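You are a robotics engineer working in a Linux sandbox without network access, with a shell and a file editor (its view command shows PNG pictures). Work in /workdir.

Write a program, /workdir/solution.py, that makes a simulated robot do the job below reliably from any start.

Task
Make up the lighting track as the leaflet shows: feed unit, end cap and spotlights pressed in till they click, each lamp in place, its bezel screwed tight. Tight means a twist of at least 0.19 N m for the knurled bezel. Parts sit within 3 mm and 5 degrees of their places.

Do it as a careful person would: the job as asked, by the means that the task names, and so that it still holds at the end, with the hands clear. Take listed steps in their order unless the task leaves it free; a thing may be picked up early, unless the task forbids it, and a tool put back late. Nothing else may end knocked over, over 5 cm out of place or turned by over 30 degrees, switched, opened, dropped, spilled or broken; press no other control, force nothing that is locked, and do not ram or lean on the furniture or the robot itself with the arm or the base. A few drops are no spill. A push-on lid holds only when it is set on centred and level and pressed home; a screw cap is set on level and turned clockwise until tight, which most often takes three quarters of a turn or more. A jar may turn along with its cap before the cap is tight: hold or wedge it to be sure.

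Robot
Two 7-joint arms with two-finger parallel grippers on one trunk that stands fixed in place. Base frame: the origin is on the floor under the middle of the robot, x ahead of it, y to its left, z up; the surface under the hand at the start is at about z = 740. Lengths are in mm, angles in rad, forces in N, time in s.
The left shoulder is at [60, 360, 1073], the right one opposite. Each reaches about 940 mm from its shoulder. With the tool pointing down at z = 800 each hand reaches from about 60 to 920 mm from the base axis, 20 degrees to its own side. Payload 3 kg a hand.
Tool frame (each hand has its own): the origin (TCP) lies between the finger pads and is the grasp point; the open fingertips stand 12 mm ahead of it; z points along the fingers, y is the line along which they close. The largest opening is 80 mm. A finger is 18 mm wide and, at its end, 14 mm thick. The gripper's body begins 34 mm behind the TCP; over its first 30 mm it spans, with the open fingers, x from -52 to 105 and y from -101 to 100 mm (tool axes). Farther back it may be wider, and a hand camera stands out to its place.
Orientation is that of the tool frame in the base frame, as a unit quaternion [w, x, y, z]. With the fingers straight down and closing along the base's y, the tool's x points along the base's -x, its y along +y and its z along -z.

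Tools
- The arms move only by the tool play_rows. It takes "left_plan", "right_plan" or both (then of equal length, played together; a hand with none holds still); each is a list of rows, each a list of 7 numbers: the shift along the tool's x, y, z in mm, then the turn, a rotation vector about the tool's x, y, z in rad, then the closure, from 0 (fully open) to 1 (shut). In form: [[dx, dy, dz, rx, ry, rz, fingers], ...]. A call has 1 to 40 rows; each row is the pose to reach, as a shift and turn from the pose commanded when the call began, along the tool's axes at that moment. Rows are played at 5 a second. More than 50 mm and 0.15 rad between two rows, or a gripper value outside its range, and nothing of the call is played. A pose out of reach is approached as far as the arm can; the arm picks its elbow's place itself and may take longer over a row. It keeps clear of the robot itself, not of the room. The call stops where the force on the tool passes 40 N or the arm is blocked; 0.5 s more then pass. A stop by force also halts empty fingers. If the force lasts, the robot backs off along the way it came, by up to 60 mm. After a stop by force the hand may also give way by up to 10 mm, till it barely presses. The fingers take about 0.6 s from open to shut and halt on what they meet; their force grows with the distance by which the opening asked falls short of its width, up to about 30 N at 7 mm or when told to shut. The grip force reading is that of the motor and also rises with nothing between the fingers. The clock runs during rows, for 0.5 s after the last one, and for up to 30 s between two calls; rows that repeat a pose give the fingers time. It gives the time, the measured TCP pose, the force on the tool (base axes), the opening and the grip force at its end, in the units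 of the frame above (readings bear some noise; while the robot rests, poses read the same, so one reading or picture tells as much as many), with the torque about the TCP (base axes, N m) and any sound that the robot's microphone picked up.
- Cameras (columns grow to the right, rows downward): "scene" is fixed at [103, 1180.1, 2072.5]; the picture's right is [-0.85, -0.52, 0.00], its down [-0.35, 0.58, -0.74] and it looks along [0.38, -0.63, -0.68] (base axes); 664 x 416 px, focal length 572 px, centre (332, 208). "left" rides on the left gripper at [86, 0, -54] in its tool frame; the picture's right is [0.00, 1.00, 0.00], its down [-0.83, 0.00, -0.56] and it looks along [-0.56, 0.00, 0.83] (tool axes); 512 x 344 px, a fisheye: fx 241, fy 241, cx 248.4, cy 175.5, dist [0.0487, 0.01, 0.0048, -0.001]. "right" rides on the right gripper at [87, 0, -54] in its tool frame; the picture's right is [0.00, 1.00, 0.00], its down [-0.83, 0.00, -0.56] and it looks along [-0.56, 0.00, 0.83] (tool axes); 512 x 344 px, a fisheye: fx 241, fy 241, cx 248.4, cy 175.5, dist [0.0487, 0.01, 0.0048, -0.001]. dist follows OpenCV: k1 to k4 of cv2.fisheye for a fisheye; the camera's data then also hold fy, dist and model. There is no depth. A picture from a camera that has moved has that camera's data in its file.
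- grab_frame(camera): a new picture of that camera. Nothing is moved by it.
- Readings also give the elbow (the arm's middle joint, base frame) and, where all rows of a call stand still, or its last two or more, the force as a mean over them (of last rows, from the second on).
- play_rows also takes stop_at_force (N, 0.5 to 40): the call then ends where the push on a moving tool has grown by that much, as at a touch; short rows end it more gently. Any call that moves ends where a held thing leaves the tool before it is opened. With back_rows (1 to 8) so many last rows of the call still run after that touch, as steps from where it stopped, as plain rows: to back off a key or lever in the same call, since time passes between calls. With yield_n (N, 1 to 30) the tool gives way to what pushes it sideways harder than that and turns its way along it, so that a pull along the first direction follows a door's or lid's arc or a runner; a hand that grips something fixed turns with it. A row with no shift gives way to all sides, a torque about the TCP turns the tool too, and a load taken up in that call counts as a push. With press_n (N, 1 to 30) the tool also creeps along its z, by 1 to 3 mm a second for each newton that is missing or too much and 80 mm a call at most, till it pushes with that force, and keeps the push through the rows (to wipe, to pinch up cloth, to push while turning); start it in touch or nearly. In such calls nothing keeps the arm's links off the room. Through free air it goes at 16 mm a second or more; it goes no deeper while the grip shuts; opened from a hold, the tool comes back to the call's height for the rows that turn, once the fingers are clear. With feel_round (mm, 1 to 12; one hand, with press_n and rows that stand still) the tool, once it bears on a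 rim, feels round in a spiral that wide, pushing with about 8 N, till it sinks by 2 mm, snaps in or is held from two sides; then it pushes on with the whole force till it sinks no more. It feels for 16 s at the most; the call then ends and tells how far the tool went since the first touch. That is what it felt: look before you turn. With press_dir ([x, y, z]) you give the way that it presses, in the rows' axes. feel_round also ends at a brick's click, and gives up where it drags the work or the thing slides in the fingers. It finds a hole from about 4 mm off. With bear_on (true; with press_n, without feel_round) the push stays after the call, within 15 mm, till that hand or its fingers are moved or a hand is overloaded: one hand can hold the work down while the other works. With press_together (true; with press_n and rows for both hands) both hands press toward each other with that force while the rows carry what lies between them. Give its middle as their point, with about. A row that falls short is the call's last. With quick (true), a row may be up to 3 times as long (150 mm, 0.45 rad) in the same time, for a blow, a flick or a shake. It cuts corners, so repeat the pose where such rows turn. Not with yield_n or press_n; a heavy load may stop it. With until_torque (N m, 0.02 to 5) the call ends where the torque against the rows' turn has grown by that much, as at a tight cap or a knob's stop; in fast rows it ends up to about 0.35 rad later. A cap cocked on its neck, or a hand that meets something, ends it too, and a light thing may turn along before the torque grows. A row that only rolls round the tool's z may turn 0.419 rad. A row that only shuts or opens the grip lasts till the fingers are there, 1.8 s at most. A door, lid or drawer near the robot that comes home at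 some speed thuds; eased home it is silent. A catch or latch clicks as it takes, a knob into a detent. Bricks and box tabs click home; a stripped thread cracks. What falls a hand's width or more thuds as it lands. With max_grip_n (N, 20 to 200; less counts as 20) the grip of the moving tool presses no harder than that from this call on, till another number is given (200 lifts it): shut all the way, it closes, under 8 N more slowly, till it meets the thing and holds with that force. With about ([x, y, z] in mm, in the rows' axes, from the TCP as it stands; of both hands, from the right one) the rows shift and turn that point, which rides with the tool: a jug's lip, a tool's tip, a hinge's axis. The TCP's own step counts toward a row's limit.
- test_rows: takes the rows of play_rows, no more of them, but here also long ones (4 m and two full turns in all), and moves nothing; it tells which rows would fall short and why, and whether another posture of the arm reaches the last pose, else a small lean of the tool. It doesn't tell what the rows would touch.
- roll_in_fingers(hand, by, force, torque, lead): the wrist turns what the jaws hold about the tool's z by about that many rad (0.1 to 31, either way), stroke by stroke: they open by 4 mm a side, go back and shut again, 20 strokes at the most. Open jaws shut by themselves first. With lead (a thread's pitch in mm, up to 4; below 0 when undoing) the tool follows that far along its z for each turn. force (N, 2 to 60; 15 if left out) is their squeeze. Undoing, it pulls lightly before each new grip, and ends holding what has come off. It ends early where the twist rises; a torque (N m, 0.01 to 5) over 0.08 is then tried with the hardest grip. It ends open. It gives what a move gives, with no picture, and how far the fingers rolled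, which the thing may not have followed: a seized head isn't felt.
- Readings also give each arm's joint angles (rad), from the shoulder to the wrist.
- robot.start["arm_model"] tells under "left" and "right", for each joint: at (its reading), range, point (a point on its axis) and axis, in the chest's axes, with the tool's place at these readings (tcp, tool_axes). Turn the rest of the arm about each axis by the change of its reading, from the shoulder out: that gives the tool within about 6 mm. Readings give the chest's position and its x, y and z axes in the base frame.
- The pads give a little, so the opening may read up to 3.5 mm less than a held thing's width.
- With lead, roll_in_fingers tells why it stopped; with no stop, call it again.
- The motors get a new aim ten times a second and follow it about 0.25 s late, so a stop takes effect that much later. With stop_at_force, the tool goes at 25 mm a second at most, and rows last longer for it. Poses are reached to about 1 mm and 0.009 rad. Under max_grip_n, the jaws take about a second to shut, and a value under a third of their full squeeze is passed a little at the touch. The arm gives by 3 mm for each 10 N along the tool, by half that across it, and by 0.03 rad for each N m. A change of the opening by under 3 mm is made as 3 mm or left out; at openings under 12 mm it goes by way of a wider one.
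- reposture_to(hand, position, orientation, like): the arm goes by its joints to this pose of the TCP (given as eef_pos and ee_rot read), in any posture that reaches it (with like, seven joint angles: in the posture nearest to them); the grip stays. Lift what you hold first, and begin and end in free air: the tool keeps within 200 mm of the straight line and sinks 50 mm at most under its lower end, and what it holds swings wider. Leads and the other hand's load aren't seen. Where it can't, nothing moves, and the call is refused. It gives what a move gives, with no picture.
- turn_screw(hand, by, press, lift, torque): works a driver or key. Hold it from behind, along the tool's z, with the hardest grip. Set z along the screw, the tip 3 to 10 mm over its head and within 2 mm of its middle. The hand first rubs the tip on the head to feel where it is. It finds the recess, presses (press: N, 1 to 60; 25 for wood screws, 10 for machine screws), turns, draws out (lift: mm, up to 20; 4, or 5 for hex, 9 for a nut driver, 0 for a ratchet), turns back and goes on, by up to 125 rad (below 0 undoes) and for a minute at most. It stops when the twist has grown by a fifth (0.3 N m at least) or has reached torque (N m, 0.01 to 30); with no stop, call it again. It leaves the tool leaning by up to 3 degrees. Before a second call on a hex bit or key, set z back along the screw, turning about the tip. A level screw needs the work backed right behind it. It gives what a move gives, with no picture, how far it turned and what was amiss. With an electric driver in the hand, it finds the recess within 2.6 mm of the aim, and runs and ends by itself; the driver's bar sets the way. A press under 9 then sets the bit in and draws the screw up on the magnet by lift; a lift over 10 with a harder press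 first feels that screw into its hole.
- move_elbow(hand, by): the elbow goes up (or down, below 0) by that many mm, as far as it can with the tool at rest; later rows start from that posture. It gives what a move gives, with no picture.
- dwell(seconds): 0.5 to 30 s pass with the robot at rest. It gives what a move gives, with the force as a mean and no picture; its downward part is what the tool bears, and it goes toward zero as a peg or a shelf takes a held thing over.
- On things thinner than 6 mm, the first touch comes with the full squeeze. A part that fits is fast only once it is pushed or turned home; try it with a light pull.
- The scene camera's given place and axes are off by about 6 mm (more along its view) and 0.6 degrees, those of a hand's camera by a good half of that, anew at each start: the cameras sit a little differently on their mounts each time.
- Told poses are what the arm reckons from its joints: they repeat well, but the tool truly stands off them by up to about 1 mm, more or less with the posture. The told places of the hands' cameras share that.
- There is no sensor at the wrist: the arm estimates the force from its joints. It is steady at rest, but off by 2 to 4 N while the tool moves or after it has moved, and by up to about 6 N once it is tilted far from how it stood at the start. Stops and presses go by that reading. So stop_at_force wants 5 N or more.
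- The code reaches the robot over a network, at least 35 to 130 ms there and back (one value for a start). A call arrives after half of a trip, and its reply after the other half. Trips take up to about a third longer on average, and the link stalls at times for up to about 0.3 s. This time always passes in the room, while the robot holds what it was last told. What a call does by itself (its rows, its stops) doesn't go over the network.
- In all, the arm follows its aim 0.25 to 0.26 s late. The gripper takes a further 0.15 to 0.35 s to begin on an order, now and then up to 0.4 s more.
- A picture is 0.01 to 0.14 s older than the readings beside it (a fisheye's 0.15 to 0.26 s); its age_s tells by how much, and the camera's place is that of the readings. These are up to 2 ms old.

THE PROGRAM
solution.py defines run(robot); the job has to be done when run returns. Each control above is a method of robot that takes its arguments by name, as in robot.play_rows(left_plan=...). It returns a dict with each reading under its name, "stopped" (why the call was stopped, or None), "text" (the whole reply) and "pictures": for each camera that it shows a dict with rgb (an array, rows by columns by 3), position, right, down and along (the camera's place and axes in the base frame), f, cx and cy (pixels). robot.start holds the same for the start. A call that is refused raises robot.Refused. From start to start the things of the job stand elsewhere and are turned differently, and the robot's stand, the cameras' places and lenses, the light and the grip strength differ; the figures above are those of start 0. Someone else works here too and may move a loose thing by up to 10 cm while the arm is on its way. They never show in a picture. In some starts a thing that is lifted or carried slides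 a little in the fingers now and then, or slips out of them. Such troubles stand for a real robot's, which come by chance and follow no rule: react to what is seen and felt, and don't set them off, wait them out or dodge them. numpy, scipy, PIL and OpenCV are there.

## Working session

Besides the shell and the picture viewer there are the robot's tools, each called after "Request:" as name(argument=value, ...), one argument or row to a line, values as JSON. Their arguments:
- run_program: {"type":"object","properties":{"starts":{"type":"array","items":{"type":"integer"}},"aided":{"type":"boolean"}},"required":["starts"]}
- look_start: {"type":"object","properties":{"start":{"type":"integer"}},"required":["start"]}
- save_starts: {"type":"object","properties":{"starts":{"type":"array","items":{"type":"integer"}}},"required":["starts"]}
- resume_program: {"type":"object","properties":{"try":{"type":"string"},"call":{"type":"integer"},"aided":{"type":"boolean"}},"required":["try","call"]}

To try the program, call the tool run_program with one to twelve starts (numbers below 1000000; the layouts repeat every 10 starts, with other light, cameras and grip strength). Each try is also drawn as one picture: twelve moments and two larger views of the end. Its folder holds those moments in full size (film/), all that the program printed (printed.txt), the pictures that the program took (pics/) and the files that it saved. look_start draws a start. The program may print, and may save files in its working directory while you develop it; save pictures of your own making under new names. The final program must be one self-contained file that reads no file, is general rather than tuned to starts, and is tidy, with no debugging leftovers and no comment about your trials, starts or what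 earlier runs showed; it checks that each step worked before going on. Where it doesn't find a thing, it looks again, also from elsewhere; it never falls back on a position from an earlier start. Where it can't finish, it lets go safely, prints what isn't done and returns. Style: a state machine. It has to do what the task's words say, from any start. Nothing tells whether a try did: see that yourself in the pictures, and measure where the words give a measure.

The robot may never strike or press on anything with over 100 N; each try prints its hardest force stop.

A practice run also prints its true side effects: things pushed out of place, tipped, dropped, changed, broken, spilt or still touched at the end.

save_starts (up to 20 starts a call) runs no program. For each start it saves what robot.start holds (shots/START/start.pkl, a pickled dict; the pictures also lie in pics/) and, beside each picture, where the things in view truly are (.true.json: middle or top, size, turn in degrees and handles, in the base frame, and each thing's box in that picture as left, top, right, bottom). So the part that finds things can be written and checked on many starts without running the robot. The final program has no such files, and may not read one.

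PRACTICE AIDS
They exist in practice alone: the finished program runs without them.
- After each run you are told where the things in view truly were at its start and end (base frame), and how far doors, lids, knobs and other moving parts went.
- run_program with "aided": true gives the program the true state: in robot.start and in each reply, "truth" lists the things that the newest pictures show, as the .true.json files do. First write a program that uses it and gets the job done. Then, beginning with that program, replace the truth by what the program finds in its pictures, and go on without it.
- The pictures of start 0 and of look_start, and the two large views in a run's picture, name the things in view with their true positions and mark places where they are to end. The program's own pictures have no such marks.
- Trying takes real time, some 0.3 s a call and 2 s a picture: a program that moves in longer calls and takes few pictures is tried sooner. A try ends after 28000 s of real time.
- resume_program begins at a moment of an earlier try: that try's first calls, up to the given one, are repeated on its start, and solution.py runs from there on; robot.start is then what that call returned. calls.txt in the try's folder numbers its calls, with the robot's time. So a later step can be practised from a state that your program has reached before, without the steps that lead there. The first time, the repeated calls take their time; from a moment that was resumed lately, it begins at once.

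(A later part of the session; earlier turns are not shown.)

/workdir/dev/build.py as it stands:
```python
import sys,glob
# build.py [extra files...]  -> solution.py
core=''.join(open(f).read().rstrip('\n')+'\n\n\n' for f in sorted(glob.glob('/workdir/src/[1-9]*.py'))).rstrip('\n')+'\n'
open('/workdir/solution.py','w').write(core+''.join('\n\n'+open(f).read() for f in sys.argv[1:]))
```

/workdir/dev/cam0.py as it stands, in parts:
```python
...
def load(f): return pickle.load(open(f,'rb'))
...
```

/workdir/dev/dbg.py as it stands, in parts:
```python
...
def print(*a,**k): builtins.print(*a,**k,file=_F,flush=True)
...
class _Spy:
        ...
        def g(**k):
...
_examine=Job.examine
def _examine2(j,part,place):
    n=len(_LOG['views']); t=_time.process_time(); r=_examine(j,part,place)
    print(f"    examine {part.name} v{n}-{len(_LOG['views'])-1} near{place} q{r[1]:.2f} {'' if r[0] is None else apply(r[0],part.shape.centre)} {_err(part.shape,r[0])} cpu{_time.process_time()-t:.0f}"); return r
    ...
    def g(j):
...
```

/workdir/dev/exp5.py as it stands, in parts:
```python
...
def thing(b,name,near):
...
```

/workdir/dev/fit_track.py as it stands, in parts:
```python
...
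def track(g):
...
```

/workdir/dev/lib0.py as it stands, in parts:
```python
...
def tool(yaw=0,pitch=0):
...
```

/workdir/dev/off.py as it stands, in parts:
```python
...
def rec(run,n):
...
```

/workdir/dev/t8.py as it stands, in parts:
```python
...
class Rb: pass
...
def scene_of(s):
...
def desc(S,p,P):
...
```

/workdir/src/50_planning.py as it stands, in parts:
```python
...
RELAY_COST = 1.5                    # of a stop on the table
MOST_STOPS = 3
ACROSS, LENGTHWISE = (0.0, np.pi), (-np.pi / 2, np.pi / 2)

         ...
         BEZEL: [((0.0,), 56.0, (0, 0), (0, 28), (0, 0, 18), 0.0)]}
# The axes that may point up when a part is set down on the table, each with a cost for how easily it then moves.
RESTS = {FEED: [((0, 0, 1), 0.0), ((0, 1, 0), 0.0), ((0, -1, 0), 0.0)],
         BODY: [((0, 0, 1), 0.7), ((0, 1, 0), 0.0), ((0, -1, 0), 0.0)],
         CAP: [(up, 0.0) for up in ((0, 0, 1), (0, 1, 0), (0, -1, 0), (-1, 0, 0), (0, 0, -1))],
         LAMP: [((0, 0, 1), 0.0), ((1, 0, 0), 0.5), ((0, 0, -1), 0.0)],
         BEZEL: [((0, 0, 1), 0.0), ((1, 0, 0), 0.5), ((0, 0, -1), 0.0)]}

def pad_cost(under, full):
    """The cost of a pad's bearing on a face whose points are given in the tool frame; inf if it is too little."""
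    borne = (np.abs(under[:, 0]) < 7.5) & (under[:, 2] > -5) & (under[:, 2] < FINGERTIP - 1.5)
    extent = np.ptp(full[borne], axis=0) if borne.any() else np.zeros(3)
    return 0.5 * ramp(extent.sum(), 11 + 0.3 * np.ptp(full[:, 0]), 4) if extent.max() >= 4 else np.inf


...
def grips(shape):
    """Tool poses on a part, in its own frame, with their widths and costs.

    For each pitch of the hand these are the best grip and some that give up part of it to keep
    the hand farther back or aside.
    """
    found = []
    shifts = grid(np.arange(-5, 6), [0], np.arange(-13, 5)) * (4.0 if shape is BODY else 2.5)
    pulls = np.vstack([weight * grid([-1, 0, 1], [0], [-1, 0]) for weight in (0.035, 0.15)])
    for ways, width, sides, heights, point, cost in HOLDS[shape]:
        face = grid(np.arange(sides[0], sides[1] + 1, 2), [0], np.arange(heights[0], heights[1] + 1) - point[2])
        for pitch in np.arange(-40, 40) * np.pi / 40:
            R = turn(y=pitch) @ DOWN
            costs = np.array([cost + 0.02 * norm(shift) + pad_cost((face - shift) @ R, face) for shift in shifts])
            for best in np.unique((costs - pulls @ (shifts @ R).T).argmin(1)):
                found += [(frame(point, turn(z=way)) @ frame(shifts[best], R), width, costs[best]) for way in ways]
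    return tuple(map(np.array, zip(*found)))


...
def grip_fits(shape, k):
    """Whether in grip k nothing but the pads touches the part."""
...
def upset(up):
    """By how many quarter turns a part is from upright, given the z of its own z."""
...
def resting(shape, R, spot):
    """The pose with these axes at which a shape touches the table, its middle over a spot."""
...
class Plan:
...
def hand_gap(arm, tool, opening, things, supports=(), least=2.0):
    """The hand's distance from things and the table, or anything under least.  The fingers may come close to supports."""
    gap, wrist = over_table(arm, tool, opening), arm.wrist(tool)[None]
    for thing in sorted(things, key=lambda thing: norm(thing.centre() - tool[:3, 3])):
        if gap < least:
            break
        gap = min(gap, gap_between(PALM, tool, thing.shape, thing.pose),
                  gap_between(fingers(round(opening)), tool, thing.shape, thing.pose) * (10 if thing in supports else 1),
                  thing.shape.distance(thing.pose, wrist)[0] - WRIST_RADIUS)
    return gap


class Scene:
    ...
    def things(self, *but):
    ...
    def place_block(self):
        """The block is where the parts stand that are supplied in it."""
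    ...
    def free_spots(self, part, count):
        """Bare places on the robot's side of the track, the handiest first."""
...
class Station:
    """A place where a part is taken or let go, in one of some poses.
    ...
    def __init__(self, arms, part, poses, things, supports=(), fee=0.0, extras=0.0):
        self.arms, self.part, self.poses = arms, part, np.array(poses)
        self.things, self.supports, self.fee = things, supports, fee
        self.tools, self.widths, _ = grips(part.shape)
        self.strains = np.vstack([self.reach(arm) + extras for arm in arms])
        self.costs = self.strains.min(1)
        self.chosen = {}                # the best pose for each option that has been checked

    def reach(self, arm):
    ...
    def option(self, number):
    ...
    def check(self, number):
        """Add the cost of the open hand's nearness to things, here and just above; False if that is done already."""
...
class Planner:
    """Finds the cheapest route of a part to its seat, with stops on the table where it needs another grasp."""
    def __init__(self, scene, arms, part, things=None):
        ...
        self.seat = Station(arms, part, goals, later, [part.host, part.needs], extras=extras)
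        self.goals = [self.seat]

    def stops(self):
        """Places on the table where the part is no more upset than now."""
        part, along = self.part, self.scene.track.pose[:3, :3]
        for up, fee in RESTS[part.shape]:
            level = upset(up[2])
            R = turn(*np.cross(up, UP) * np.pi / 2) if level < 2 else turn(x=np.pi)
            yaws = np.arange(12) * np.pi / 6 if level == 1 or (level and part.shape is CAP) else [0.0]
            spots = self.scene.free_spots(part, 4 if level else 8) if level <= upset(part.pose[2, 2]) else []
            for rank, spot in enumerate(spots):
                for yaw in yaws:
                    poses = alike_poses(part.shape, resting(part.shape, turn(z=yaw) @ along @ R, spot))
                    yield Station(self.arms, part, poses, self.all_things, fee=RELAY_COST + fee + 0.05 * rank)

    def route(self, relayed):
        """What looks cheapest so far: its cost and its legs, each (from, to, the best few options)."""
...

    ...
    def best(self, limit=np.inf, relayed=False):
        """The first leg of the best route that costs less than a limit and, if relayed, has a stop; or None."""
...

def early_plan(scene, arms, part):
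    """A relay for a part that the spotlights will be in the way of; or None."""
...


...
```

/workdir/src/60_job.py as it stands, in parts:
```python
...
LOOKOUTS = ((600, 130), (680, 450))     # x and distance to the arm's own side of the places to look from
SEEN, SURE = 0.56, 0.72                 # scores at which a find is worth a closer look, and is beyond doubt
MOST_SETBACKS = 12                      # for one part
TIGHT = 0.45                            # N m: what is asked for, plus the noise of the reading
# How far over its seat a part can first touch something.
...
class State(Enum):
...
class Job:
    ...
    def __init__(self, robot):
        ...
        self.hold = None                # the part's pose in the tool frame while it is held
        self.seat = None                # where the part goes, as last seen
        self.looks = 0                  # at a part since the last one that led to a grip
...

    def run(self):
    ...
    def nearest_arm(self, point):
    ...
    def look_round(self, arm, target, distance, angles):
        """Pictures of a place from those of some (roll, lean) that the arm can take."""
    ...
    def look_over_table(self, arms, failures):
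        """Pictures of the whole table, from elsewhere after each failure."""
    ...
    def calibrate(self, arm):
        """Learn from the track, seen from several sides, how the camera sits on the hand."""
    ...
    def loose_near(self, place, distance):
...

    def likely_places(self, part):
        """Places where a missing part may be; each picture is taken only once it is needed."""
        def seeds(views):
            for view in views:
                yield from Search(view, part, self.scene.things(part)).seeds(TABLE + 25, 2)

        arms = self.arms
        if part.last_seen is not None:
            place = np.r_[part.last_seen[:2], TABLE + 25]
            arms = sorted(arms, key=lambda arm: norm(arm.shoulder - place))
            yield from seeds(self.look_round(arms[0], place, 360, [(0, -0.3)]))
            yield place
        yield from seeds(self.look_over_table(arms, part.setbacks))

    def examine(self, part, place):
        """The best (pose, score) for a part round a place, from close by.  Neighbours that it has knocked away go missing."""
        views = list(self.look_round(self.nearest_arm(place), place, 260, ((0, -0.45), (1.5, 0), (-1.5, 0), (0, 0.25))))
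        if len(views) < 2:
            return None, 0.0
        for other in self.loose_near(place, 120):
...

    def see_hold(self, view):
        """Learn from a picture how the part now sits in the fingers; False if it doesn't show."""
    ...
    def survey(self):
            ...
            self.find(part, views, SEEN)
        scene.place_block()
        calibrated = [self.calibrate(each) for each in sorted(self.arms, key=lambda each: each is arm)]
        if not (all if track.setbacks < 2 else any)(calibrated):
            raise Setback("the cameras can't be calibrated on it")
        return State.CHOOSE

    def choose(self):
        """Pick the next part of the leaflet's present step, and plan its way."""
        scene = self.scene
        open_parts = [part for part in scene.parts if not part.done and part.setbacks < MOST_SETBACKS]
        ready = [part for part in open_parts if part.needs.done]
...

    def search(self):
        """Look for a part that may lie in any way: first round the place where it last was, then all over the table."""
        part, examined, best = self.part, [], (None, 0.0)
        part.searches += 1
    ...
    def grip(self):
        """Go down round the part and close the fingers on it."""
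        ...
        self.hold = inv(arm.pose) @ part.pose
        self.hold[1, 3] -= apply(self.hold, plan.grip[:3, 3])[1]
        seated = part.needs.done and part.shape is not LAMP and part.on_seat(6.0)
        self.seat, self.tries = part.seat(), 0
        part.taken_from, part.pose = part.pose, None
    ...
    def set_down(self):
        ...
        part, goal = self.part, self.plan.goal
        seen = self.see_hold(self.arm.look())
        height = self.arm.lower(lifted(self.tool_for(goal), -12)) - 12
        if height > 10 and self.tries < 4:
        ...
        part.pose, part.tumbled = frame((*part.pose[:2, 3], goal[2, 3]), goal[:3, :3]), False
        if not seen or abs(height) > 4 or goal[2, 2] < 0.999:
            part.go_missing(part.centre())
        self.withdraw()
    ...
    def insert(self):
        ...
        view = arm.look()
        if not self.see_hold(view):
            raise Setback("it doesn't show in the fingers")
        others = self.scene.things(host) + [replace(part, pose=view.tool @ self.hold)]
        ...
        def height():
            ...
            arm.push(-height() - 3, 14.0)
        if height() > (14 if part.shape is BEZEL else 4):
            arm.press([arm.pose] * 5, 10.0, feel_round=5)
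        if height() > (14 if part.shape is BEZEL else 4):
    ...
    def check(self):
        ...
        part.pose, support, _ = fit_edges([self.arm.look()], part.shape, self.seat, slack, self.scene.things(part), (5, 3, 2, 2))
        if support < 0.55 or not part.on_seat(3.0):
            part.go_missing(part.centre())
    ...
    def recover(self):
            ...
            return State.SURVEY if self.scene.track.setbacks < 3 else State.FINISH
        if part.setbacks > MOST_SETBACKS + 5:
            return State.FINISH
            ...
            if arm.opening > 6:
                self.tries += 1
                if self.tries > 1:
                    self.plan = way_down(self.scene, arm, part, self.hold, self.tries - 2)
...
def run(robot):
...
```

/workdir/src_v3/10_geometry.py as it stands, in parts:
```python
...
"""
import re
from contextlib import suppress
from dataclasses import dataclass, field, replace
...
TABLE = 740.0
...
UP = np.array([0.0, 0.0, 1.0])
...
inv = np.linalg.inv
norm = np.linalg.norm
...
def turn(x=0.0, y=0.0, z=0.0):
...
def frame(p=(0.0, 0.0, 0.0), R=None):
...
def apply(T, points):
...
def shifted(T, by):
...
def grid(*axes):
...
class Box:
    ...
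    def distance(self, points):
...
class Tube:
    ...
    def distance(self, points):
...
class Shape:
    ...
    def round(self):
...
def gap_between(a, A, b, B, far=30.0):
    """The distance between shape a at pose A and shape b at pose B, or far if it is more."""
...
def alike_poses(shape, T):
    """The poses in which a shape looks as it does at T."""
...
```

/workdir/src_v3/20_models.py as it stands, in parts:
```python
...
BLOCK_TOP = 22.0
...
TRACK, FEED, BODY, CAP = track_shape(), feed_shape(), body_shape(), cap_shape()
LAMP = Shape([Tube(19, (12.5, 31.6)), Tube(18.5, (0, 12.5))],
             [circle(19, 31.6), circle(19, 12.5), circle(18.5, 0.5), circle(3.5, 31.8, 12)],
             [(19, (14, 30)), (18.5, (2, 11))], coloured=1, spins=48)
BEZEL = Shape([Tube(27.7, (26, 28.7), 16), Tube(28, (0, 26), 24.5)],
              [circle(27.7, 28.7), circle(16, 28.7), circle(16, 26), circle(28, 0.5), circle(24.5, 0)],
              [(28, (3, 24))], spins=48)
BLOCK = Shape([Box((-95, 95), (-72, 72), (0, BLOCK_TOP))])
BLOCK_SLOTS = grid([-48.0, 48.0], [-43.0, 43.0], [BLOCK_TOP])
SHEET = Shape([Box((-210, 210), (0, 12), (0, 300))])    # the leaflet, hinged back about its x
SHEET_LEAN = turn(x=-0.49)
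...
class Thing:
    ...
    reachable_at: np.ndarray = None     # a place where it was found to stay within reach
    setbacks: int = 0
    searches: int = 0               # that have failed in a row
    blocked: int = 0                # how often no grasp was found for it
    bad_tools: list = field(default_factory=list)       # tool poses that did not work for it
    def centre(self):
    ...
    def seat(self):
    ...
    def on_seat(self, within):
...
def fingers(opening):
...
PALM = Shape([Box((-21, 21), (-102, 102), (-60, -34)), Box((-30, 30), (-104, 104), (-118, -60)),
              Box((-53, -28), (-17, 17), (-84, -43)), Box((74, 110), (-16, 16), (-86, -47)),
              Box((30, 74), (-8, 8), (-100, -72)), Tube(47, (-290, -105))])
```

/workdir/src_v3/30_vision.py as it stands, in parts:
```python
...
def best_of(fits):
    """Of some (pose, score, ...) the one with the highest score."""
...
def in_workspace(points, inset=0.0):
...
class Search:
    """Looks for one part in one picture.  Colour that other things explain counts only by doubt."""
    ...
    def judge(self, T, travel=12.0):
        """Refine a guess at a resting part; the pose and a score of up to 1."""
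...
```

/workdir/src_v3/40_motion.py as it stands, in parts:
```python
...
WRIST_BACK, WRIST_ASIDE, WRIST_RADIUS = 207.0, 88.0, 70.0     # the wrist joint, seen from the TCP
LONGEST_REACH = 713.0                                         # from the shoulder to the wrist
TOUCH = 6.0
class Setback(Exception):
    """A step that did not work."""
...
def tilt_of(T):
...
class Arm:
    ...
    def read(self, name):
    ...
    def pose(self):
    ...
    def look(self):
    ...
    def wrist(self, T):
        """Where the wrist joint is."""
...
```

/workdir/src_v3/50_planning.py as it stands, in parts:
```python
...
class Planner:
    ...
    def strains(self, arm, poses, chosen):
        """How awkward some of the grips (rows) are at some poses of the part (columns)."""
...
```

```bash
cd /workdir && python3 - <<'EOF'
s=open('src/50_planning.py').read()
a=s.index('RESTS = {'); b=s.index('def pad_cost')
s=s[:a]+'''RESTS = {FEED: [((0, 0, 1), 0.0), ((0, 1, 0), 0.0)],
         BODY: [((0, 0, 1), 0.7), ((0, 1, 0), 0.0), ((0.3, 0.954, 0), 0.1), ((-0.3, 0.954, 0), 0.1)],
         CAP: [(up, 0.0) for up in ((0, 0, 1), (0, 1, 0), (0, -1, 0), (-1, 0, 0), (0, 0, -1))],
         LAMP: [((0, 0, 1), 0.0), ((1, 0, 0), 0.5), ((0, 0, -1), 0.0)],
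         BEZEL: [((0, 0, 1), 0.0), ((1, 0, 0), 0.5), ((0, 0, -1), 0.0)]}


'''+s[b:]
a=s.index('    def stops(self):'); b=s.index('    def route(')
s=s[:a]+'''    def stops(self):
        """Places on the table where the part is no more upset than now; at a pinch it is put down as it lies."""
        part, along = self.part, self.scene.track.pose[:3, :3]
        for up, fee in RESTS[part.shape] + [(part.pose[2, :3], 1.0)] * part.tumbled:
            level = upset(up[2])
            R = along @ Rotation.align_vectors([UP], [up])[0].as_matrix()
            yaws = np.arange(12) * np.pi / 6 if level == 1 or (level and not part.shape.round) else [0.0]
            spots = self.scene.free_spots(part, 4 if level else 8) if level <= upset(part.pose[2, 2]) else []
            for rank, spot in enumerate(spots):
                for yaw in yaws:
                    poses = alike_poses(part.shape, resting(part.shape, turn(z=yaw) @ R, spot))
                    yield Station(self.arms, part, poses, self.all_things, fee=RELAY_COST + fee + 0.05 * rank)

'''+s[b:]
open('src/50_planning.py','w').write(s)
EOF
python3 -c "
import scipy; print(scipy.__version__)
from scipy.spatial.transform import Rotation as R
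for u in ((0,0,1),(0,0,-1),(0,1,0),(.3,.954,0)): print(R.align_vectors([[0,0,1]],[u])[0].as_matrix().round(2).tolist())"
export OMP_NUM_THREADS=1 OPENBLAS_NUM_THREADS=1
cat > dev/t22.py <<'EOF'
src=open('/workdir/dev/t8.py').read().split("if __name__")[0]; exec(src)
rb=Rb(); rb.start=pickle.load(open('/workdir/shots/38/start.pkl','rb')); arms=[Arm(rb,h) for h in('left','right')]
def go(S,P):
  for i in range(4):
    t0=time.time(); pl=Planner(S,arms,P); p=pl.best(); print(desc(S,P,p),p and p.goal[2,:3],len(pl.start.chosen),len(pl.seat.chosen),sum(len(g.chosen) for g in pl.goals[1:]),round(time.time()-t0,1),flush=True)
    if not p or p.final: break
    P.pose=p.goal
v,r,S=rec('016_start38',83); P=next(p for p in S.parts if p.name=='gold spotlight'); P.tumbled=True; go(S,P)
EOF
timeout 570 python3 dev/t22.py
```

```text
1.16.1
[[1.0, 0.0, 0.0], [0.0, 1.0, 0.0], [0.0, 0.0, 1.0]]
[[-1.0, -0.0, -0.0], [0.0, 1.0, -0.0], [0.0, 0.0, -1.0]]
[[1.0, 0.0, 0.0], [0.0, 0.0, -1.0], [0.0, 1.0, 0.0]]
[[0.91, -0.29, -0.3], [-0.29, 0.09, -0.95], [0.3, 0.95, 0.0]]
l relay[488. 150.] c6.01 z69 w52 tilt0.25 roll-1.2/-0.3 gap16/30 [ 0.3  -0.95 -0.  ] 31 12 169 16.6
l  c3.03 z81 w52 tilt0.79 roll-0.2/0.9 gap19/16 [0. 0. 1.] 65 12 0 11.5
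```

```bash
cd /workdir && export OMP_NUM_THREADS=1 OPENBLAS_NUM_THREADS=1
(timeout 570 python3 dev/t8.py 10 11 12 13 14 > /tmp/a.txt 2>&1 &) ; timeout 570 python3 dev/t8.py 15 16 17 18 19 > /tmp/b.txt 2>&1; sleep 20; cat /tmp/a.txt /tmp/b.txt
```

```text
== 10
feed unit        l  c1.34 z46 w18 tilt0.16 roll0.5/0.6 gap13/30 [3.9]
EARLY gold bezel l relay[520.  80.] c5.30 z26 w56 tilt0.71 roll-3.1/0.0 gap22/24 [4.2]
gold spotlight   l  c1.15 z81 w52 tilt0.24 roll0.4/0.9 gap16/14 [0.8]
black spotlight  l  c1.44 z81 w52 tilt0.39 roll-0.5/-0.2 gap30/13 [1.2]
== 11
feed unit        l  c1.37 z46 w18 tilt0.16 roll0.8/0.6 gap13/30 [2.3]
end cap          l  c2.18 z16 w31 tilt0.39 roll-3.1/-2.6 gap25/16 [0.3]
== 12
feed unit        l  c1.31 z46 w18 tilt0.16 roll-0.1/0.6 gap13/30 [2.2]
== 13
feed unit        l  c1.37 z46 w18 tilt0.16 roll0.9/0.5 gap14/30 [1.9]
gold bezel       r relay[640. -80.] c2.80 z28 w56 tilt0.31 roll-0.1/-0.1 gap13/30 -> l  c0.01 z18 w56 tilt0.00 roll-0.0/0.1 gap30/16 [2.2]
== 14
feed unit        l  c1.30 z46 w18 tilt0.16 roll-0.1/0.6 gap14/30 [2.0]
== 15
feed unit        l  c1.30 z46 w18 tilt0.16 roll0.0/0.6 gap13/30 [5.8]
== 16
feed unit        l  c3.58 z46 w18 tilt0.08 roll-0.5/0.3 gap5/4 [5.1]
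EARLY gold bezel l relay[540. 240.] c3.46 z23 w56 tilt0.47 roll0.0/-0.0 gap15/15 [3.2]
== 17
feed unit        l  c1.30 z46 w18 tilt0.16 roll0.2/0.6 gap15/30 [1.6]
end cap          l  c1.25 z16 w31 tilt0.24 roll0.2/0.5 gap17/23 [0.3]
gold spotlight   l  c1.19 z81 w52 tilt0.31 roll0.2/1.0 gap23/17 [0.4]
black spotlight  l  c2.92 z89 w52 tilt0.63 roll-0.6/0.1 gap30/9 [4.2]
== 18
feed unit        l  c1.31 z46 w18 tilt0.16 roll0.1/0.6 gap13/30 [2.0]
black bezel      r relay[560.  20.] c4.41 z26 w56 tilt0.55 roll3.2/0.0 gap30/22 -> l  c0.05 z18 w56 tilt0.00 roll-0.1/-0.4 gap30/19 [2.0]
== 19
feed unit        l  c1.40 z46 w18 tilt0.16 roll1.1/0.6 gap14/30 [1.7]
gold spotlight   l  c0.90 z81 w52 tilt0.24 roll-0.3/-0.3 gap30/13 [0.7]
black bezel      r relay[ 620. -160.] c2.62 z18 w56 tilt0.31 roll-0.1/0.0 gap29/29 -> l  c0.05 z18 w56 tilt0.00 roll-0.0/-0.4 gap30/19 [1.1]
```

```bash
cd /workdir && export OMP_NUM_THREADS=1 OPENBLAS_NUM_THREADS=1
cat > dev/t23.py <<'EOF'
# synthetic drops: planner completeness
exec(open('/workdir/dev/t8.py').read().split("if __name__")[0])
UPS={FEED:[(0,1,0),(0,1,0),(1,0,0),(0,0,1),(0,.66,.75),(0,.7,-.7),(.5,0,-.87)],BODY:[(0,1,0),(.3,.954,0),(-.3,.954,0),(0,0,-1)],
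     CAP:[(0,0,1),(0,1,0),(0,-1,0),(-1,0,0),(0,0,-1),(1,0,0)],LAMP:[(0,0,1),(1,0,0),(1,0,0),(0,0,-1)],BEZEL:[(0,0,1),(1,0,0),(0,0,-1),(0,0,-1)]}
def case(seed):
    rng=np.random.default_rng(seed); s=10+seed%10; arms,S=scene_of(s)
    order=sorted(S.parts,key=lambda p:(p.step,rng.random())); i=int(rng.integers(len(order))); P=order[i]
    for p in order[:i]: p.pose=p.seat(); p.done=True
    up=np.array(UPS[P.shape][rng.integers(len(UPS[P.shape]))],float); up/=norm(up)
    R=turn(z=rng.uniform(0,6.28))@Rotation.align_vectors([UP],[up])[0].as_matrix()
    def gap(T): return min(gap_between(P.shape,T,t.shape,t.pose) for t in S.things(P))
    a,b=P.centre(),P.seat()[:3,3]
    while True:
        f=rng.choice([0,rng.random()]); spot=a+f*(b-a)+rng.normal(0,35,3)
        T=resting(P.shape,R,spot)
        if gap(T)>0 and in_workspace(spot): break
    if P.shape.round and abs(up[2])<.1:      # rolls till it meets something
        way=np.cross(R[:,2],UP)*rng.choice([-1,1])
        for _ in range(int(rng.uniform(0,75))):
            if gap(shifted(T,2*way))<=0 or not in_workspace(T[:3,3]+2*way): break
            T=shifted(T,2*way)
    P.pose=T; P.tumbled=True
    return s,arms,S,P,up,gap(T)
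if __name__=='__main__':
  for seed in map(int,sys.argv[1:]):
    s,arms,S,P,up,g=case(seed); out=''; t0=time.time(); c=P.centre()
    for leg in range(6):
        pl=Planner(S,arms,P).best()
        if pl is None: out+=' > NONE'; break
        A=P.pose@pl.grip; out+=f" > {pl.arm.side[0]}{upset(pl.goal[2,2])} c{pl.cost:.1f} t{tilt_of(A):.1f}/{tilt_of(pl.goal@pl.grip):.1f}"
        if pl.final: break
        P.pose=pl.goal
    print(seed,f"{P.name:15s}",c[:2].round(),up,f'gap{g:.0f}',out,f'[{time.time()-t0:.0f}]',flush=True)
EOF
(python3 dev/t23.py $(seq 0 2 199) > /tmp/a.txt 2>&1 &) ; (python3 dev/t23.py $(seq 1 2 199) > /tmp/b.txt 2>&1 &) ; sleep 420; cat /tmp/a.txt /tmp/b.txt | wc -l;  cat /tmp/a.txt /tmp/b.txt | grep -E "NONE|Error"
```

```text
30
8 gold bezel      [771. -62.] [1. 0. 0.] gap0  > NONE [7]
12 green lamp      [ 779. -158.] [1. 0. 0.] gap1  > NONE [2]
17 black spotlight [1002.  427.] [-0.3   0.95  0.  ] gap1  > NONE [6]
```

```bash
cd /workdir && python3 - <<'EOF'
s=open('src/50_planning.py').read()
a=s.index('ACROSS, LENGTHWISE ='); b=s.index('# The axes that may point up')
s=s[:a]+'''
# The ways that the hand may face on a part.
ACROSS = [turn(z=way) for way in (0, np.pi)]
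LENGTHWISE = [turn(z=np.pi / 2) @ way for way in ACROSS]
ENDWISE = [turn(x=np.pi / 2) @ way for way in ACROSS]
FLATS, ALL_ROUND = ([turn(z=2 * np.pi * k / count) for k in range(count)] for count in (6, 48))

# How parts are taken: the ways, the width between the pads, the best point for the TCP, the
# stretch (sideways, upward) from there that the pads can bear on, and a cost.
HOLDS = {FEED: [(ACROSS, 35.4, (0, 0, 18), (-15, 15), (-15, 9), 0.0),
                (FLATS, 17.5, (0, 0, 44), (0, 0), (-14, -2), 0.2),          # the nut of its cable gland
                (LENGTHWISE, 73.4, (0, 0, 18), (-15, 15), (-15, 9), 0.5),
                (LENGTHWISE, 17.5, (0, 0, 44), (0, 0), (-14, 2), 0.9)],
         BODY: [(ALL_ROUND, 52.0, (0, 0, 81), (0, 0), (-18, 9), 0.0)],
         CAP: [(ACROSS, 35.4, (4, 0, 14), (-14, 14), (-13, -2), 0.0),
               (LENGTHWISE, 30.6, (4, 0, 14), (-16, 16), (-13, -2), 0.0)],
         LAMP: [(ACROSS[:1], 38.0, (0, 0, 26), (0, 0), (-26, 5), 0.0),
                (ENDWISE, 31.6, (0, -6, 15.8), (-10, 10), (-16, 9), 0.5)],
         BEZEL: [(ACROSS[:1], 56.0, (0, 0, 18), (0, 0), (-18, 10), 0.0),
                 (ENDWISE, 28.7, (0, -27, 14.3), (-8, 8), (-3, 0), 0.5)]}
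'''+s[b:]
s=s.replace("for ways, width, sides, heights, point, cost in HOLDS[shape]:","for ways, width, point, sides, heights, cost in HOLDS[shape]:")
s=s.replace("np.arange(heights[0], heights[1] + 1) - point[2])","np.arange(heights[0], heights[1] + 1))")
s=s.replace("frame(point, turn(z=way)) @ frame(shifts[best], R)","frame(point, way) @ frame(shifts[best], R)")
open('src/50_planning.py','w').write(s)
EOF
sed -n 1,75p src/50_planning.py | head -20; sleep 300; cat /tmp/a.txt /tmp/b.txt | wc -l;  cat /tmp/a.txt /tmp/b.txt | grep -E "NONE|Error"; cat /tmp/a.txt /tmp/b.txt | sed 's/.*\[\([0-9]*\)\]$/\1/' | sort -n | tail -8 | xargs
```

```text
# ---------------------------------------------------------------------------- planning

HOVER = 70.0                        # height over a grasp from which the hand looks at the part
LOWEST_LOOK = 930.0                 # height of the TCP above which it clears a part that lies anywhere
PLAY = 16.0                         # how much wider than a part the fingers open
RELAY_COST = 1.5                    # of a stop on the table
MOST_STOPS = 3

# The ways that the hand may face on a part.
ACROSS = [turn(z=way) for way in (0, np.pi)]
LENGTHWISE = [turn(z=np.pi / 2) @ way for way in ACROSS]
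ENDWISE = [turn(x=np.pi / 2) @ way for way in ACROSS]
FLATS, ALL_ROUND = ([turn(z=2 * np.pi * k / count) for k in range(count)] for count in (6, 48))

# How parts are taken: the ways, the width between the pads, the best point for the TCP, the
# stretch (sideways, upward) from there that the pads can bear on, and a cost.
HOLDS = {FEED: [(ACROSS, 35.4, (0, 0, 18), (-15, 15), (-15, 9), 0.0),
                (FLATS, 17.5, (0, 0, 44), (0, 0), (-14, -2), 0.2),          # the nut of its cable gland
                (LENGTHWISE, 73.4, (0, 0, 18), (-15, 15), (-15, 9), 0.5),
                (LENGTHWISE, 17.5, (0, 0, 44), (0, 0), (-14, 2), 0.9)],
31
8 gold bezel      [771. -62.] [1. 0. 0.] gap0  > NONE [7]
12 green lamp      [ 779. -158.] [1. 0. 0.] gap1  > NONE [2]
17 black spotlight [1002.  427.] [-0.3   0.95  0.  ] gap1  > NONE [6]
31 33 34 36 39 43 75 85
```

```bash
cd /workdir && tail -n 4 /tmp/a.txt /tmp/b.txt; ps aux | grep t23 | cut -c1-100; pkill -INT -f t23.py; sleep 1; pkill -f t23.py; tail -n 12 /tmp/a.txt /tmp/b.txt | grep -v "^[0-9]"
```

```text
==> /tmp/a.txt <==
16 black bezel     [841. -87.] [ 0.  0. -1.] gap30  > r1 c11.4 t0.5/1.0 > r0 c5.3 t1.0/0.5 > l0 c0.0 t0.0/0.0 [27]
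18 pink lamp       [ 667. -205.] [1. 0. 0.] gap30  > l0 c5.9 t0.5/1.1 > l0 c0.0 t0.0/0.0 [8]
20 white spotlight [840. 197.] [0.3  0.95 0.  ] gap30  > l1 c6.9 t0.2/0.2 > r0 c4.0 t0.6/1.1 [704]
22 green lamp      [ 684. -140.] [0. 0. 1.] gap30  > r0 c0.0 t0.0/0.0 [0]

==> /tmp/b.txt <==
35 white bezel     [792. -98.] [0. 0. 1.] gap30  > r0 c1.7 t0.0/0.0 > l0 c0.0 t0.0/0.0 [2]
37 pink lamp       [ 587. -241.] [1. 0. 0.] gap30  > r0 c5.9 t0.5/1.1 > l0 c0.0 t0.0/0.0 [10]
39 pink lamp       [ 570. -208.] [1. 0. 0.] gap30  > r0 c5.9 t0.5/1.1 > l0 c0.0 t0.0/0.0 [7]
41 white spotlight [619. 456.] [ 0.  0. -1.] gap1  > l1 c8.5 t1.1/0.5 > l0 c3.1 t0.7/0.9 [75]
agent     5141  0.0  0.0   4320  2652 ?        S    15:30   0:00 grep t23
==> /tmp/a.txt <==

==> /tmp/b.txt <==
```

```bash
cd /workdir && python3 - <<'EOF'
s=open('src/50_planning.py').read()
a=s.index('    def route('); b=s.index('def early_plan')
s=s[:a]+'''    def route(self, relayed, count):
        """What looks cheapest so far: its cost, and for each of its legs the best few (from, to, option)."""
        direct = self.costs + self.seat.costs           # from holding the part on to the end
        relay, stops = np.full(len(direct), np.inf), np.zeros(len(direct), int)
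        for index, stop in list(enumerate(self.stops)) * 2:
            numbers = stop.numbers
            costs = stop.costs[numbers]
            onward = (costs + np.minimum(direct[numbers], relay[numbers])).min(initial=np.inf)
            costs = self.costs[numbers] + costs + stop.fee + onward
            better = costs < relay[numbers]
            relay[numbers[better]], stops[numbers[better]] = costs[better], index
        totals, legs, here = [], [], self.start
        while here is not self.seat:
            last = (direct <= relay) & (bool(totals) or not relayed)
            costs = here.costs + np.where(last, direct, relay)
            totals.append(costs.min())
            leg = [(here, self.seat if last[number] else self.stops[stops[number]], number)
                   for number in np.argsort(costs, kind="stable")[:count] if costs[number] < np.inf]
            legs, here = legs + leg, leg[0][1] if leg else self.seat
        return totals[0], legs

    def solve(self, limit, relayed):
        """Check the options of what looks cheapest till it stays so; its first leg, or None if it is over the limit."""
        count, news = 4, True
        while news:
            cost, legs = self.route(relayed, count)
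            if cost >= limit:
                return None
            count, news = min(count + 2, 60), False
            for here, there, number in legs:
                if not grip_fits(self.part.shape, here.option(number)[1]):
                    self.costs[number], news = np.inf, True
                else:
                    news |= here.check(number) or (here.costs[number] < np.inf and there.check(number))
        _, goal, number = legs[0]
        arm, k = goal.option(number)
        turned = inv(self.part.pose) @ self.start.chosen[number]
        return Plan(arm, turned @ goal.tools[k], goal.widths[k], goal.chosen[number] @ inv(turned), goal is self.seat, cost)

    def best(self, limit=np.inf, relayed=False):
        """The first leg of the best route that costs less than a limit and, if relayed, has a stop; or None."""
        plan = self.solve(min(limit, RELAY_COST + 0.3), relayed)
        if not plan:
            self.stops = list(self.table_stops())
        return plan or self.solve(limit, relayed)


'''+s[b:]
s=s.replace("        self.goals = [self.seat]\n\n    def stops(self):","        self.stops = []\n\n    def table_stops(self):")
s=s.replace("MOST_STOPS = 3\n","")
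s=s.replace("        self.costs = self.strains.min(1)\n","        self.costs = self.strains.min(1)\n        self.numbers = np.nonzero(self.costs < np.inf)[0]\n")
s=s.replace("pulls = np.vstack([weight * grid([-1, 0, 1], [0], [-1, 0]) for weight in (0.035, 0.15)])","pulls = grid([0, 0.035, 0.15])[:, None] * grid([-1, 0, 1], [0], [-1])")
s=s.replace("(costs - pulls @ (shifts @ R).T).argmin(1)","(costs - pulls @ (shifts @ R).T).argmin(-1)")
open('src/50_planning.py','w').write(s)
EOF
export OMP_NUM_THREADS=1 OPENBLAS_NUM_THREADS=1
(timeout 500 python3 dev/t23.py 8 12 24 26 > /tmp/a.txt 2>&1 &) ; timeout 500 python3 -c "
import cProfile,sys,pstats
sys.argv=['x','20','43']
cProfile.run(open('dev/t23.py').read(),'/tmp/prof')
pstats.Stats('/tmp/prof').sort_stats('cumtime').print_stats(14)" | cut -c1-150 | grep -v "^$"; cat /tmp/a.txt
```

```text
20 white spotlight [840. 197.] [0.3  0.95 0.  ] gap30  > l1 c6.9 t0.2/0.2 > r0 c4.0 t0.6/1.1 [116]
43 white spotlight [611. 389.] [ 0.  0. -1.] gap30  > l1 c9.0 t1.1/0.5 > l0 c3.5 t0.5/1.1 [96]
Sun Dec 27 15:34:39 2026    /tmp/prof
         108098682 function calls (108083750 primitive calls) in 212.167 seconds
   Ordered by: cumulative time
   List reduced from 2328 to 14 due to restriction <14>
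   ncalls  tottime  percall  cumtime  percall filename:lineno(function)
    394/1    0.010    0.000  212.174  212.174 {built-in method builtins.exec}
        4    0.002    0.000  210.398   52.599 /workdir/src/50_planning.py:313(best)
        8    0.281    0.035  194.097   24.262 /workdir/src/50_planning.py:295(solve)
    68019    0.820    0.000  169.013    0.002 /workdir/src/50_planning.py:221(check)
    58379    2.568    0.000  166.240    0.003 /workdir/src/50_planning.py:108(hand_gap)
  1353565    8.525    0.000   95.319    0.000 /workdir/src/10_geometry.py:205(gap_between)
  2188635   22.831    0.000   68.664    0.000 /workdir/src/10_geometry.py:85(distance)
   672668    3.254    0.000   61.584    0.000 /workdir/src/10_geometry.py:200(distance)
  7828665   44.399    0.000   44.399    0.000 {method 'reduce' of 'numpy.ufunc' objects}
  1435133   15.320    0.000   24.729    0.000 /workdir/src/10_geometry.py:118(distance)
  2204475    1.142    0.000   23.662    0.000 {method 'max' of 'numpy.ndarray' objects}
  4606021   19.645    0.000   20.623    0.000 /workdir/src/10_geometry.py:47(apply)
8 gold bezel      [771. -62.] [1. 0. 0.] gap0  > r1 c8.0 t0.0/0.0 > r0 c5.3 t1.0/0.5 > l0 c0.0 t0.0/0.0 [61]
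12 green lamp      [ 779. -158.] [1. 0. 0.] gap1  > r1 c8.5 t0.0/0.0 > l0 c5.7 t0.5/1.1 > l0 c0.0 t0.0/0.0 [71]
24 pink lamp       [ 735. -211.] [1. 0. 0.] gap17  > r0 c5.9 t0.5/1.1 > l0 c0.0 t0.0/0.0 [21]
26 white bezel     [729. -76.] [1. 0. 0.] gap30  > r0 c5.4 t1.0/0.5 > l0 c0.0 t0.0/0.0 [20]
```

```bash
cd /workdir && python3 - <<'EOF'
s=open('src/50_planning.py').read()
a=s.index('    def solve('); b=s.index('        _, goal, number = legs[0]')
s=s[:a]+'''    def check(self, legs):
        """Check the options of some legs, those at the stops last; False if there is nothing new."""
        misfits = [number for here, _, number in legs if not grip_fits(self.part.shape, here.option(number)[1])]
        self.costs[misfits] = np.inf
        ends = [(station, number) for *stations, number in legs for station in stations if number not in misfits]
        return (any([station.check(number) for station, number in ends if station in (self.start, self.seat)])
                or bool(misfits) or any([station.check(number) for station, number in ends]))

    def solve(self, limit, relayed):
        """Check what looks cheapest till it stays so; its first leg, or None if it is over the limit."""
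        for count in itertools.count(4, 2):
            cost, legs = self.route(relayed, min(count, 60))
            if cost >= limit:
                return None
            if not self.check(legs):
                break
'''+s[b:]
s=s.replace("thing.shape.distance(thing.pose, wrist)[0] - WRIST_RADIUS)","thing.shape.bounds.distance(apply(inv(thing.pose), wrist))[0] - WRIST_RADIUS)")
s=s.replace("        if gap < least:\n            break\n","        if gap < least:\n            break\n        if norm(thing.centre() - (tool[:3, 3] + wrist[0]) / 2) > thing.shape.radius + HAND_RADIUS:\n            continue\n")
open('src/50_planning.py','w').write(s)
s=open('src/40_motion.py').read()
s=s.replace("LONGEST_REACH =","HAND_RADIUS = 215.0                                           # round the point between the two, with a margin\nLONGEST_REACH =")
open('src/40_motion.py','w').write(s)
s=open('src/10_geometry.py').read()
s=s.replace("import re\n","import itertools\nimport re\n")
open('src/10_geometry.py','w').write(s)
EOF
export OMP_NUM_THREADS=1 OPENBLAS_NUM_THREADS=1
python3 - <<'EOF'
exec(open('/workdir/dev/off.py').read())
for a in np.arange(0,6.3,.8):
    w=np.array([88*np.cos(a),88*np.sin(a),-207]); print(round(norm(np.vstack([PALM.skin,fingers(80).skin])-w/2,axis=1).max()),end=' ')
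EOF
(python3 dev/t23.py 20 $(seq 28 2 199) > /tmp/a.txt 2>&1 &) ; (python3 dev/t23.py $(seq 43 2 199) > /tmp/b.txt 2>&1 &) ; sleep 120; cat /tmp/a.txt /tmp/b.txt
```

```text
207 208 208 207 207 208 207 207 20 white spotlight [840. 197.] [0.3  0.95 0.  ] gap30  > l1 c6.9 t0.2/0.2 > r0 c4.0 t0.6/1.1 [16]
28 white bezel     [ 770. -242.] [ 0.  0. -1.] gap30  > r1 c11.5 t0.5/1.0 > r0 c5.4 t1.0/0.5 > l0 c0.0 t0.0/0.0 [24]
30 white spotlight [741. 557.] [-0.3   0.95  0.  ] gap26  > l0 c3.2 t0.7/0.9 [5]
32 white bezel     [ 823. -205.] [ 0.  0. -1.] gap24  > r1 c11.6 t0.5/1.0 > r0 c5.4 t1.0/0.5 > l0 c0.0 t0.0/0.0 [32]
34 black bezel     [ 729. -171.] [ 0.  0. -1.] gap20  > r1 c11.4 t0.5/1.0 > r0 c5.4 t1.0/0.5 > l0 c0.0 t0.0/0.0 [36]
36 end cap         [648.  99.] [ 0. -1.  0.] gap23  > l1 c4.8 t0.0/0.0 > l0 c3.2 t0.9/0.7 [5]
38 end cap         [812.  95.] [0. 0. 1.] gap26  > l0 c0.5 t0.1/0.1 [0]
40 white bezel     [ 724. -208.] [0. 0. 1.] gap30  > r0 c1.6 t0.0/0.0 > l0 c0.0 t0.0/0.0 [1]
43 white spotlight [611. 389.] [ 0.  0. -1.] gap30  > l1 c9.0 t1.1/0.5 > l0 c3.5 t0.5/1.1 [25]
45 gold bezel      [836. -95.] [ 0.  0. -1.] gap27  > r1 c11.4 t0.5/1.0 > r0 c5.4 t1.0/0.5 > r0 c0.0 t0.0/0.0 [32]
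47 black bezel     [ 777. -256.] [ 0.  0. -1.] gap30  > r1 c11.5 t0.5/1.0 > r0 c5.4 t1.0/0.5 > l0 c0.0 t0.0/0.0 [30]
49 feed unit       [794. 276.] [0.   0.66 0.75] gap2  > l0 c2.1 t0.1/0.6 [5]
```

```bash
cd /workdir && python3 - <<'EOF'
def sub(f,pairs):
    s=open(f).read()
    for a,b in pairs:
        assert s.count(a)==1,(s.count(a),a)
        s=s.replace(a,b)
    open(f,'w').write(s)
sub('src/40_motion.py',[("HAND_RADIUS = 215.0","HAND_RADIUS = 230.0")])
sub('src/20_models.py',[("    setbacks: int = 0\n","    setbacks: int = 0\n    relays: int = 0                 # how often it was set down on the table\n"),
 ("BLOCK_SLOTS = grid([-48.0, 48.0], [-43.0, 43.0], [BLOCK_TOP])\n","")])
s=open('src/60_job.py').read()
a=s.index('    def likely_places'); b=s.index('        if len(views) < 2:')
s=s[:a]+'''    def likely_places(self, part):
        """Places where a missing part may be, the likeliest first; each picture is taken only once it is needed."""
        def seeds(views):
            for view in views:
                yield from Search(view, part, self.scene.things(part)).seeds(TABLE + 25, 2 + part.searches)

        arms = self.arms
        if part.last_seen is not None:
            place = np.r_[part.last_seen[:2], TABLE + 25]
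            arms = sorted(arms, key=lambda arm: norm(arm.shoulder - place))
            places = [place, *seeds(self.look_round(arms[0], place, 360, [(0, -0.3)]))]
            yield from sorted(places, key=lambda each: norm(each - place) or 150)
        yield from seeds(self.look_over_table(arms, part.searches - 1))

    def examine(self, part, place, roll):
        """The best (pose, score) for a part round a place, from close by.  Neighbours that it has knocked away go missing."""
        angles = np.array([(0, -0.45), (1.5, 0), (-1.5, 0), (0, 0.25)]) + (roll, 0)
        views = list(self.look_round(self.nearest_arm(place), place, 260, angles))
'''+s[b:]
a=s.index('        part, examined, best = self.part'); b=s.index('        return State.CHOOSE',a)
s=s[:a]+'''        part, examined, (pose, score) = self.part, [], (None, 0.0)
        roll = 0.4 * np.sin(2 * part.searches)
        part.searches += 1
        for place in self.likely_places(part):
            if all(norm(place - other) > 45 for other in examined):
                examined.append(place)
                pose, score = self.examine(part, place, roll)
                if HINT < score < SURE:
                    pose, score = best_of([(pose, score), self.examine(part, apply(pose, part.shape.centre), roll - 0.6)])
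                if score >= SEEN:
                    break
        if score < SEEN:
            part.setbacks += 4
            raise Setback("it can't be found")
        part.pose, part.tumbled, part.searches = pose, True, 0
        part.done = (part.fast or part.shape is LAMP) and part.on_seat(5.0 if part.fast else 3.0)
'''+s[b:]
open('src/60_job.py','w').write(s)
sub('src/60_job.py',[
("SEEN, SURE = 0.56, 0.72                 # scores at which a find is worth a closer look, and is beyond doubt\nMOST_SETBACKS = 12                      # for one part\n",
 "HINT, SEEN, SURE = 0.42, 0.56, 0.68     # scores at which a find is worth a second look, counts, and is beyond doubt\nPATIENCE = 24                           # setbacks and relays for one part\nSHOW_IN_HAND = (BODY, LAMP, BEZEL)      # of the others the fingers hide too much to better what the grip tells\n"),
("part.setbacks < MOST_SETBACKS]","part.setbacks + part.relays < PATIENCE]"),
("part.setbacks > MOST_SETBACKS + 5","part.setbacks > PATIENCE + 5"),
("        self.seat = None ","        self.gripped = None             # the same, as it was when the fingers closed\n        self.seat = None "),
("        self.hold[1, 3] -= apply(self.hold, plan.grip[:3, 3])[1]\n","        self.hold[1, 3] -= apply(self.hold, plan.grip[:3, 3])[1]\n        self.gripped = self.hold\n"),
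("        seen = self.see_hold(self.arm.look())\n","        seen = part.shape not in SHOW_IN_HAND or self.see_hold(self.arm.look())\n"),
("        if not seen or abs(height) > 4 or goal[2, 2] < 0.999:\n","        part.relays += 1\n        if self.tries or not seen or abs(height) > 4 or goal[2, 2] < 0.999:\n"),
("        if not self.see_hold(view):\n","        if (self.tries or part.shape in SHOW_IN_HAND) and not self.see_hold(view):\n"),
("""        if height() > (14 if part.shape is BEZEL else 4):
            raise""","""        if height() > {BEZEL: 14, LAMP: 4}.get(part.shape, 8):
            raise"""),
("        if support < 0.55 or not part.on_seat(3.0):","        if support < 0.55 or not part.on_seat(5.0 if part.fast else 3.5):"),
("                self.tries += 1\n","                self.hold, self.tries = self.gripped, self.tries + 1\n"),
("""        scene.place_block()
        calibrated = [self.calibrate(each) for each in sorted(self.arms, key=lambda each: each is arm)]
        if not (all if track.setbacks < 2 else any)(calibrated):
            raise Setback("the cameras can't be calibrated on it")
""","""        calibrated = [self.calibrate(each) for each in sorted(self.arms, key=lambda each: each is arm)]
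        if not (all if track.setbacks < 2 else any)(calibrated):
            raise Setback("the cameras can't be calibrated on it")
        for part in self.loose_near(track.centre(), np.inf):
            part.pose, _ = best_of([Search(view, part, scene.things(part)).judge(part.pose) for view in views])
        scene.place_block()
"""),
])
sub('dev/dbg.py',[("def _examine2(j,part,place):","def _examine2(j,part,place,roll):"),("_examine(j,part,place)","_examine(j,part,place,roll)")])
EOF
sleep 400; cat /tmp/a.txt /tmp/b.txt | wc -l;  cat /tmp/a.txt /tmp/b.txt | grep -E "NONE|Error"; cat /tmp/a.txt /tmp/b.txt | sed 's/.*\[\([0-9]*\)\]$/\1/' | sort -n | tail -8 | xargs
```

```text
64
42 gold spotlight  [778. 331.] [ 0.  0. -1.] gap9  > NONE [10]
54 black spotlight [946. 550.] [-0.3   0.95  0.  ] gap4  > NONE [3]
78 white bezel     [782.  42.] [0. 0. 1.] gap2  > NONE [5]
75 black spotlight [778. 531.] [ 0.  0. -1.] gap0  > NONE [8]
91 gold spotlight  [819. 412.] [ 0.  0. -1.] gap2  > NONE [9]
39 45 50 50 53 54 65 90
```

```bash
cd /workdir && ps aux | grep t23 | grep -v grep | wc -l; grep -c "SHOW_IN_HAND\|PATIENCE" src/60_job.py; cat /tmp/a.txt /tmp/b.txt | wc -l;  cat /tmp/a.txt /tmp/b.txt | grep -E "NONE|Error"; python3 dev/build.py dev/dbg.py && python3 -c "import ast;ast.parse(open('/workdir/solution.py').read())" && python3 -m pyflakes solution.py 2>&1 | head
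```

```text
0
6
166
42 gold spotlight  [778. 331.] [ 0.  0. -1.] gap9  > NONE [10]
54 black spotlight [946. 550.] [-0.3   0.95  0.  ] gap4  > NONE [3]
78 white bezel     [782.  42.] [0. 0. 1.] gap2  > NONE [5]
126 white spotlight [637. 399.] [0. 1. 0.] gap15  > NONE [6]
150 gold bezel      [885.  -4.] [ 0.  0. -1.] gap30  > NONE [2]
156 black spotlight [800. 406.] [0.3  0.95 0.  ] gap5  > NONE [5]
164 gold spotlight  [822. 294.] [ 0.  0. -1.] gap30  > NONE [7]
192 end cap         [788.   2.] [0. 1. 0.] gap26  > NONE [0]
194 black spotlight [980. 492.] [0. 1. 0.] gap16  > NONE [4]
75 black spotlight [778. 531.] [ 0.  0. -1.] gap0  > NONE [8]
91 gold spotlight  [819. 412.] [ 0.  0. -1.] gap2  > NONE [9]
119 black spotlight [891. 494.] [ 0.  0. -1.] gap2  > NONE [6]
143 gold bezel      [782. 114.] [ 0.  0. -1.] gap11  > NONE [6]
165 gold bezel      [771.  -2.] [ 0.  0. -1.] gap0  > NONE [6]
169 black spotlight [940. 469.] [0.3  0.95 0.  ] gap1  > NONE [4]
171 black spotlight [774. 348.] [ 0.  0. -1.] gap5  > NONE [8]
199 black spotlight [873. 538.] [ 0.  0. -1.] gap9  > NONE [6]
python3.13: No module named pyflakes
```

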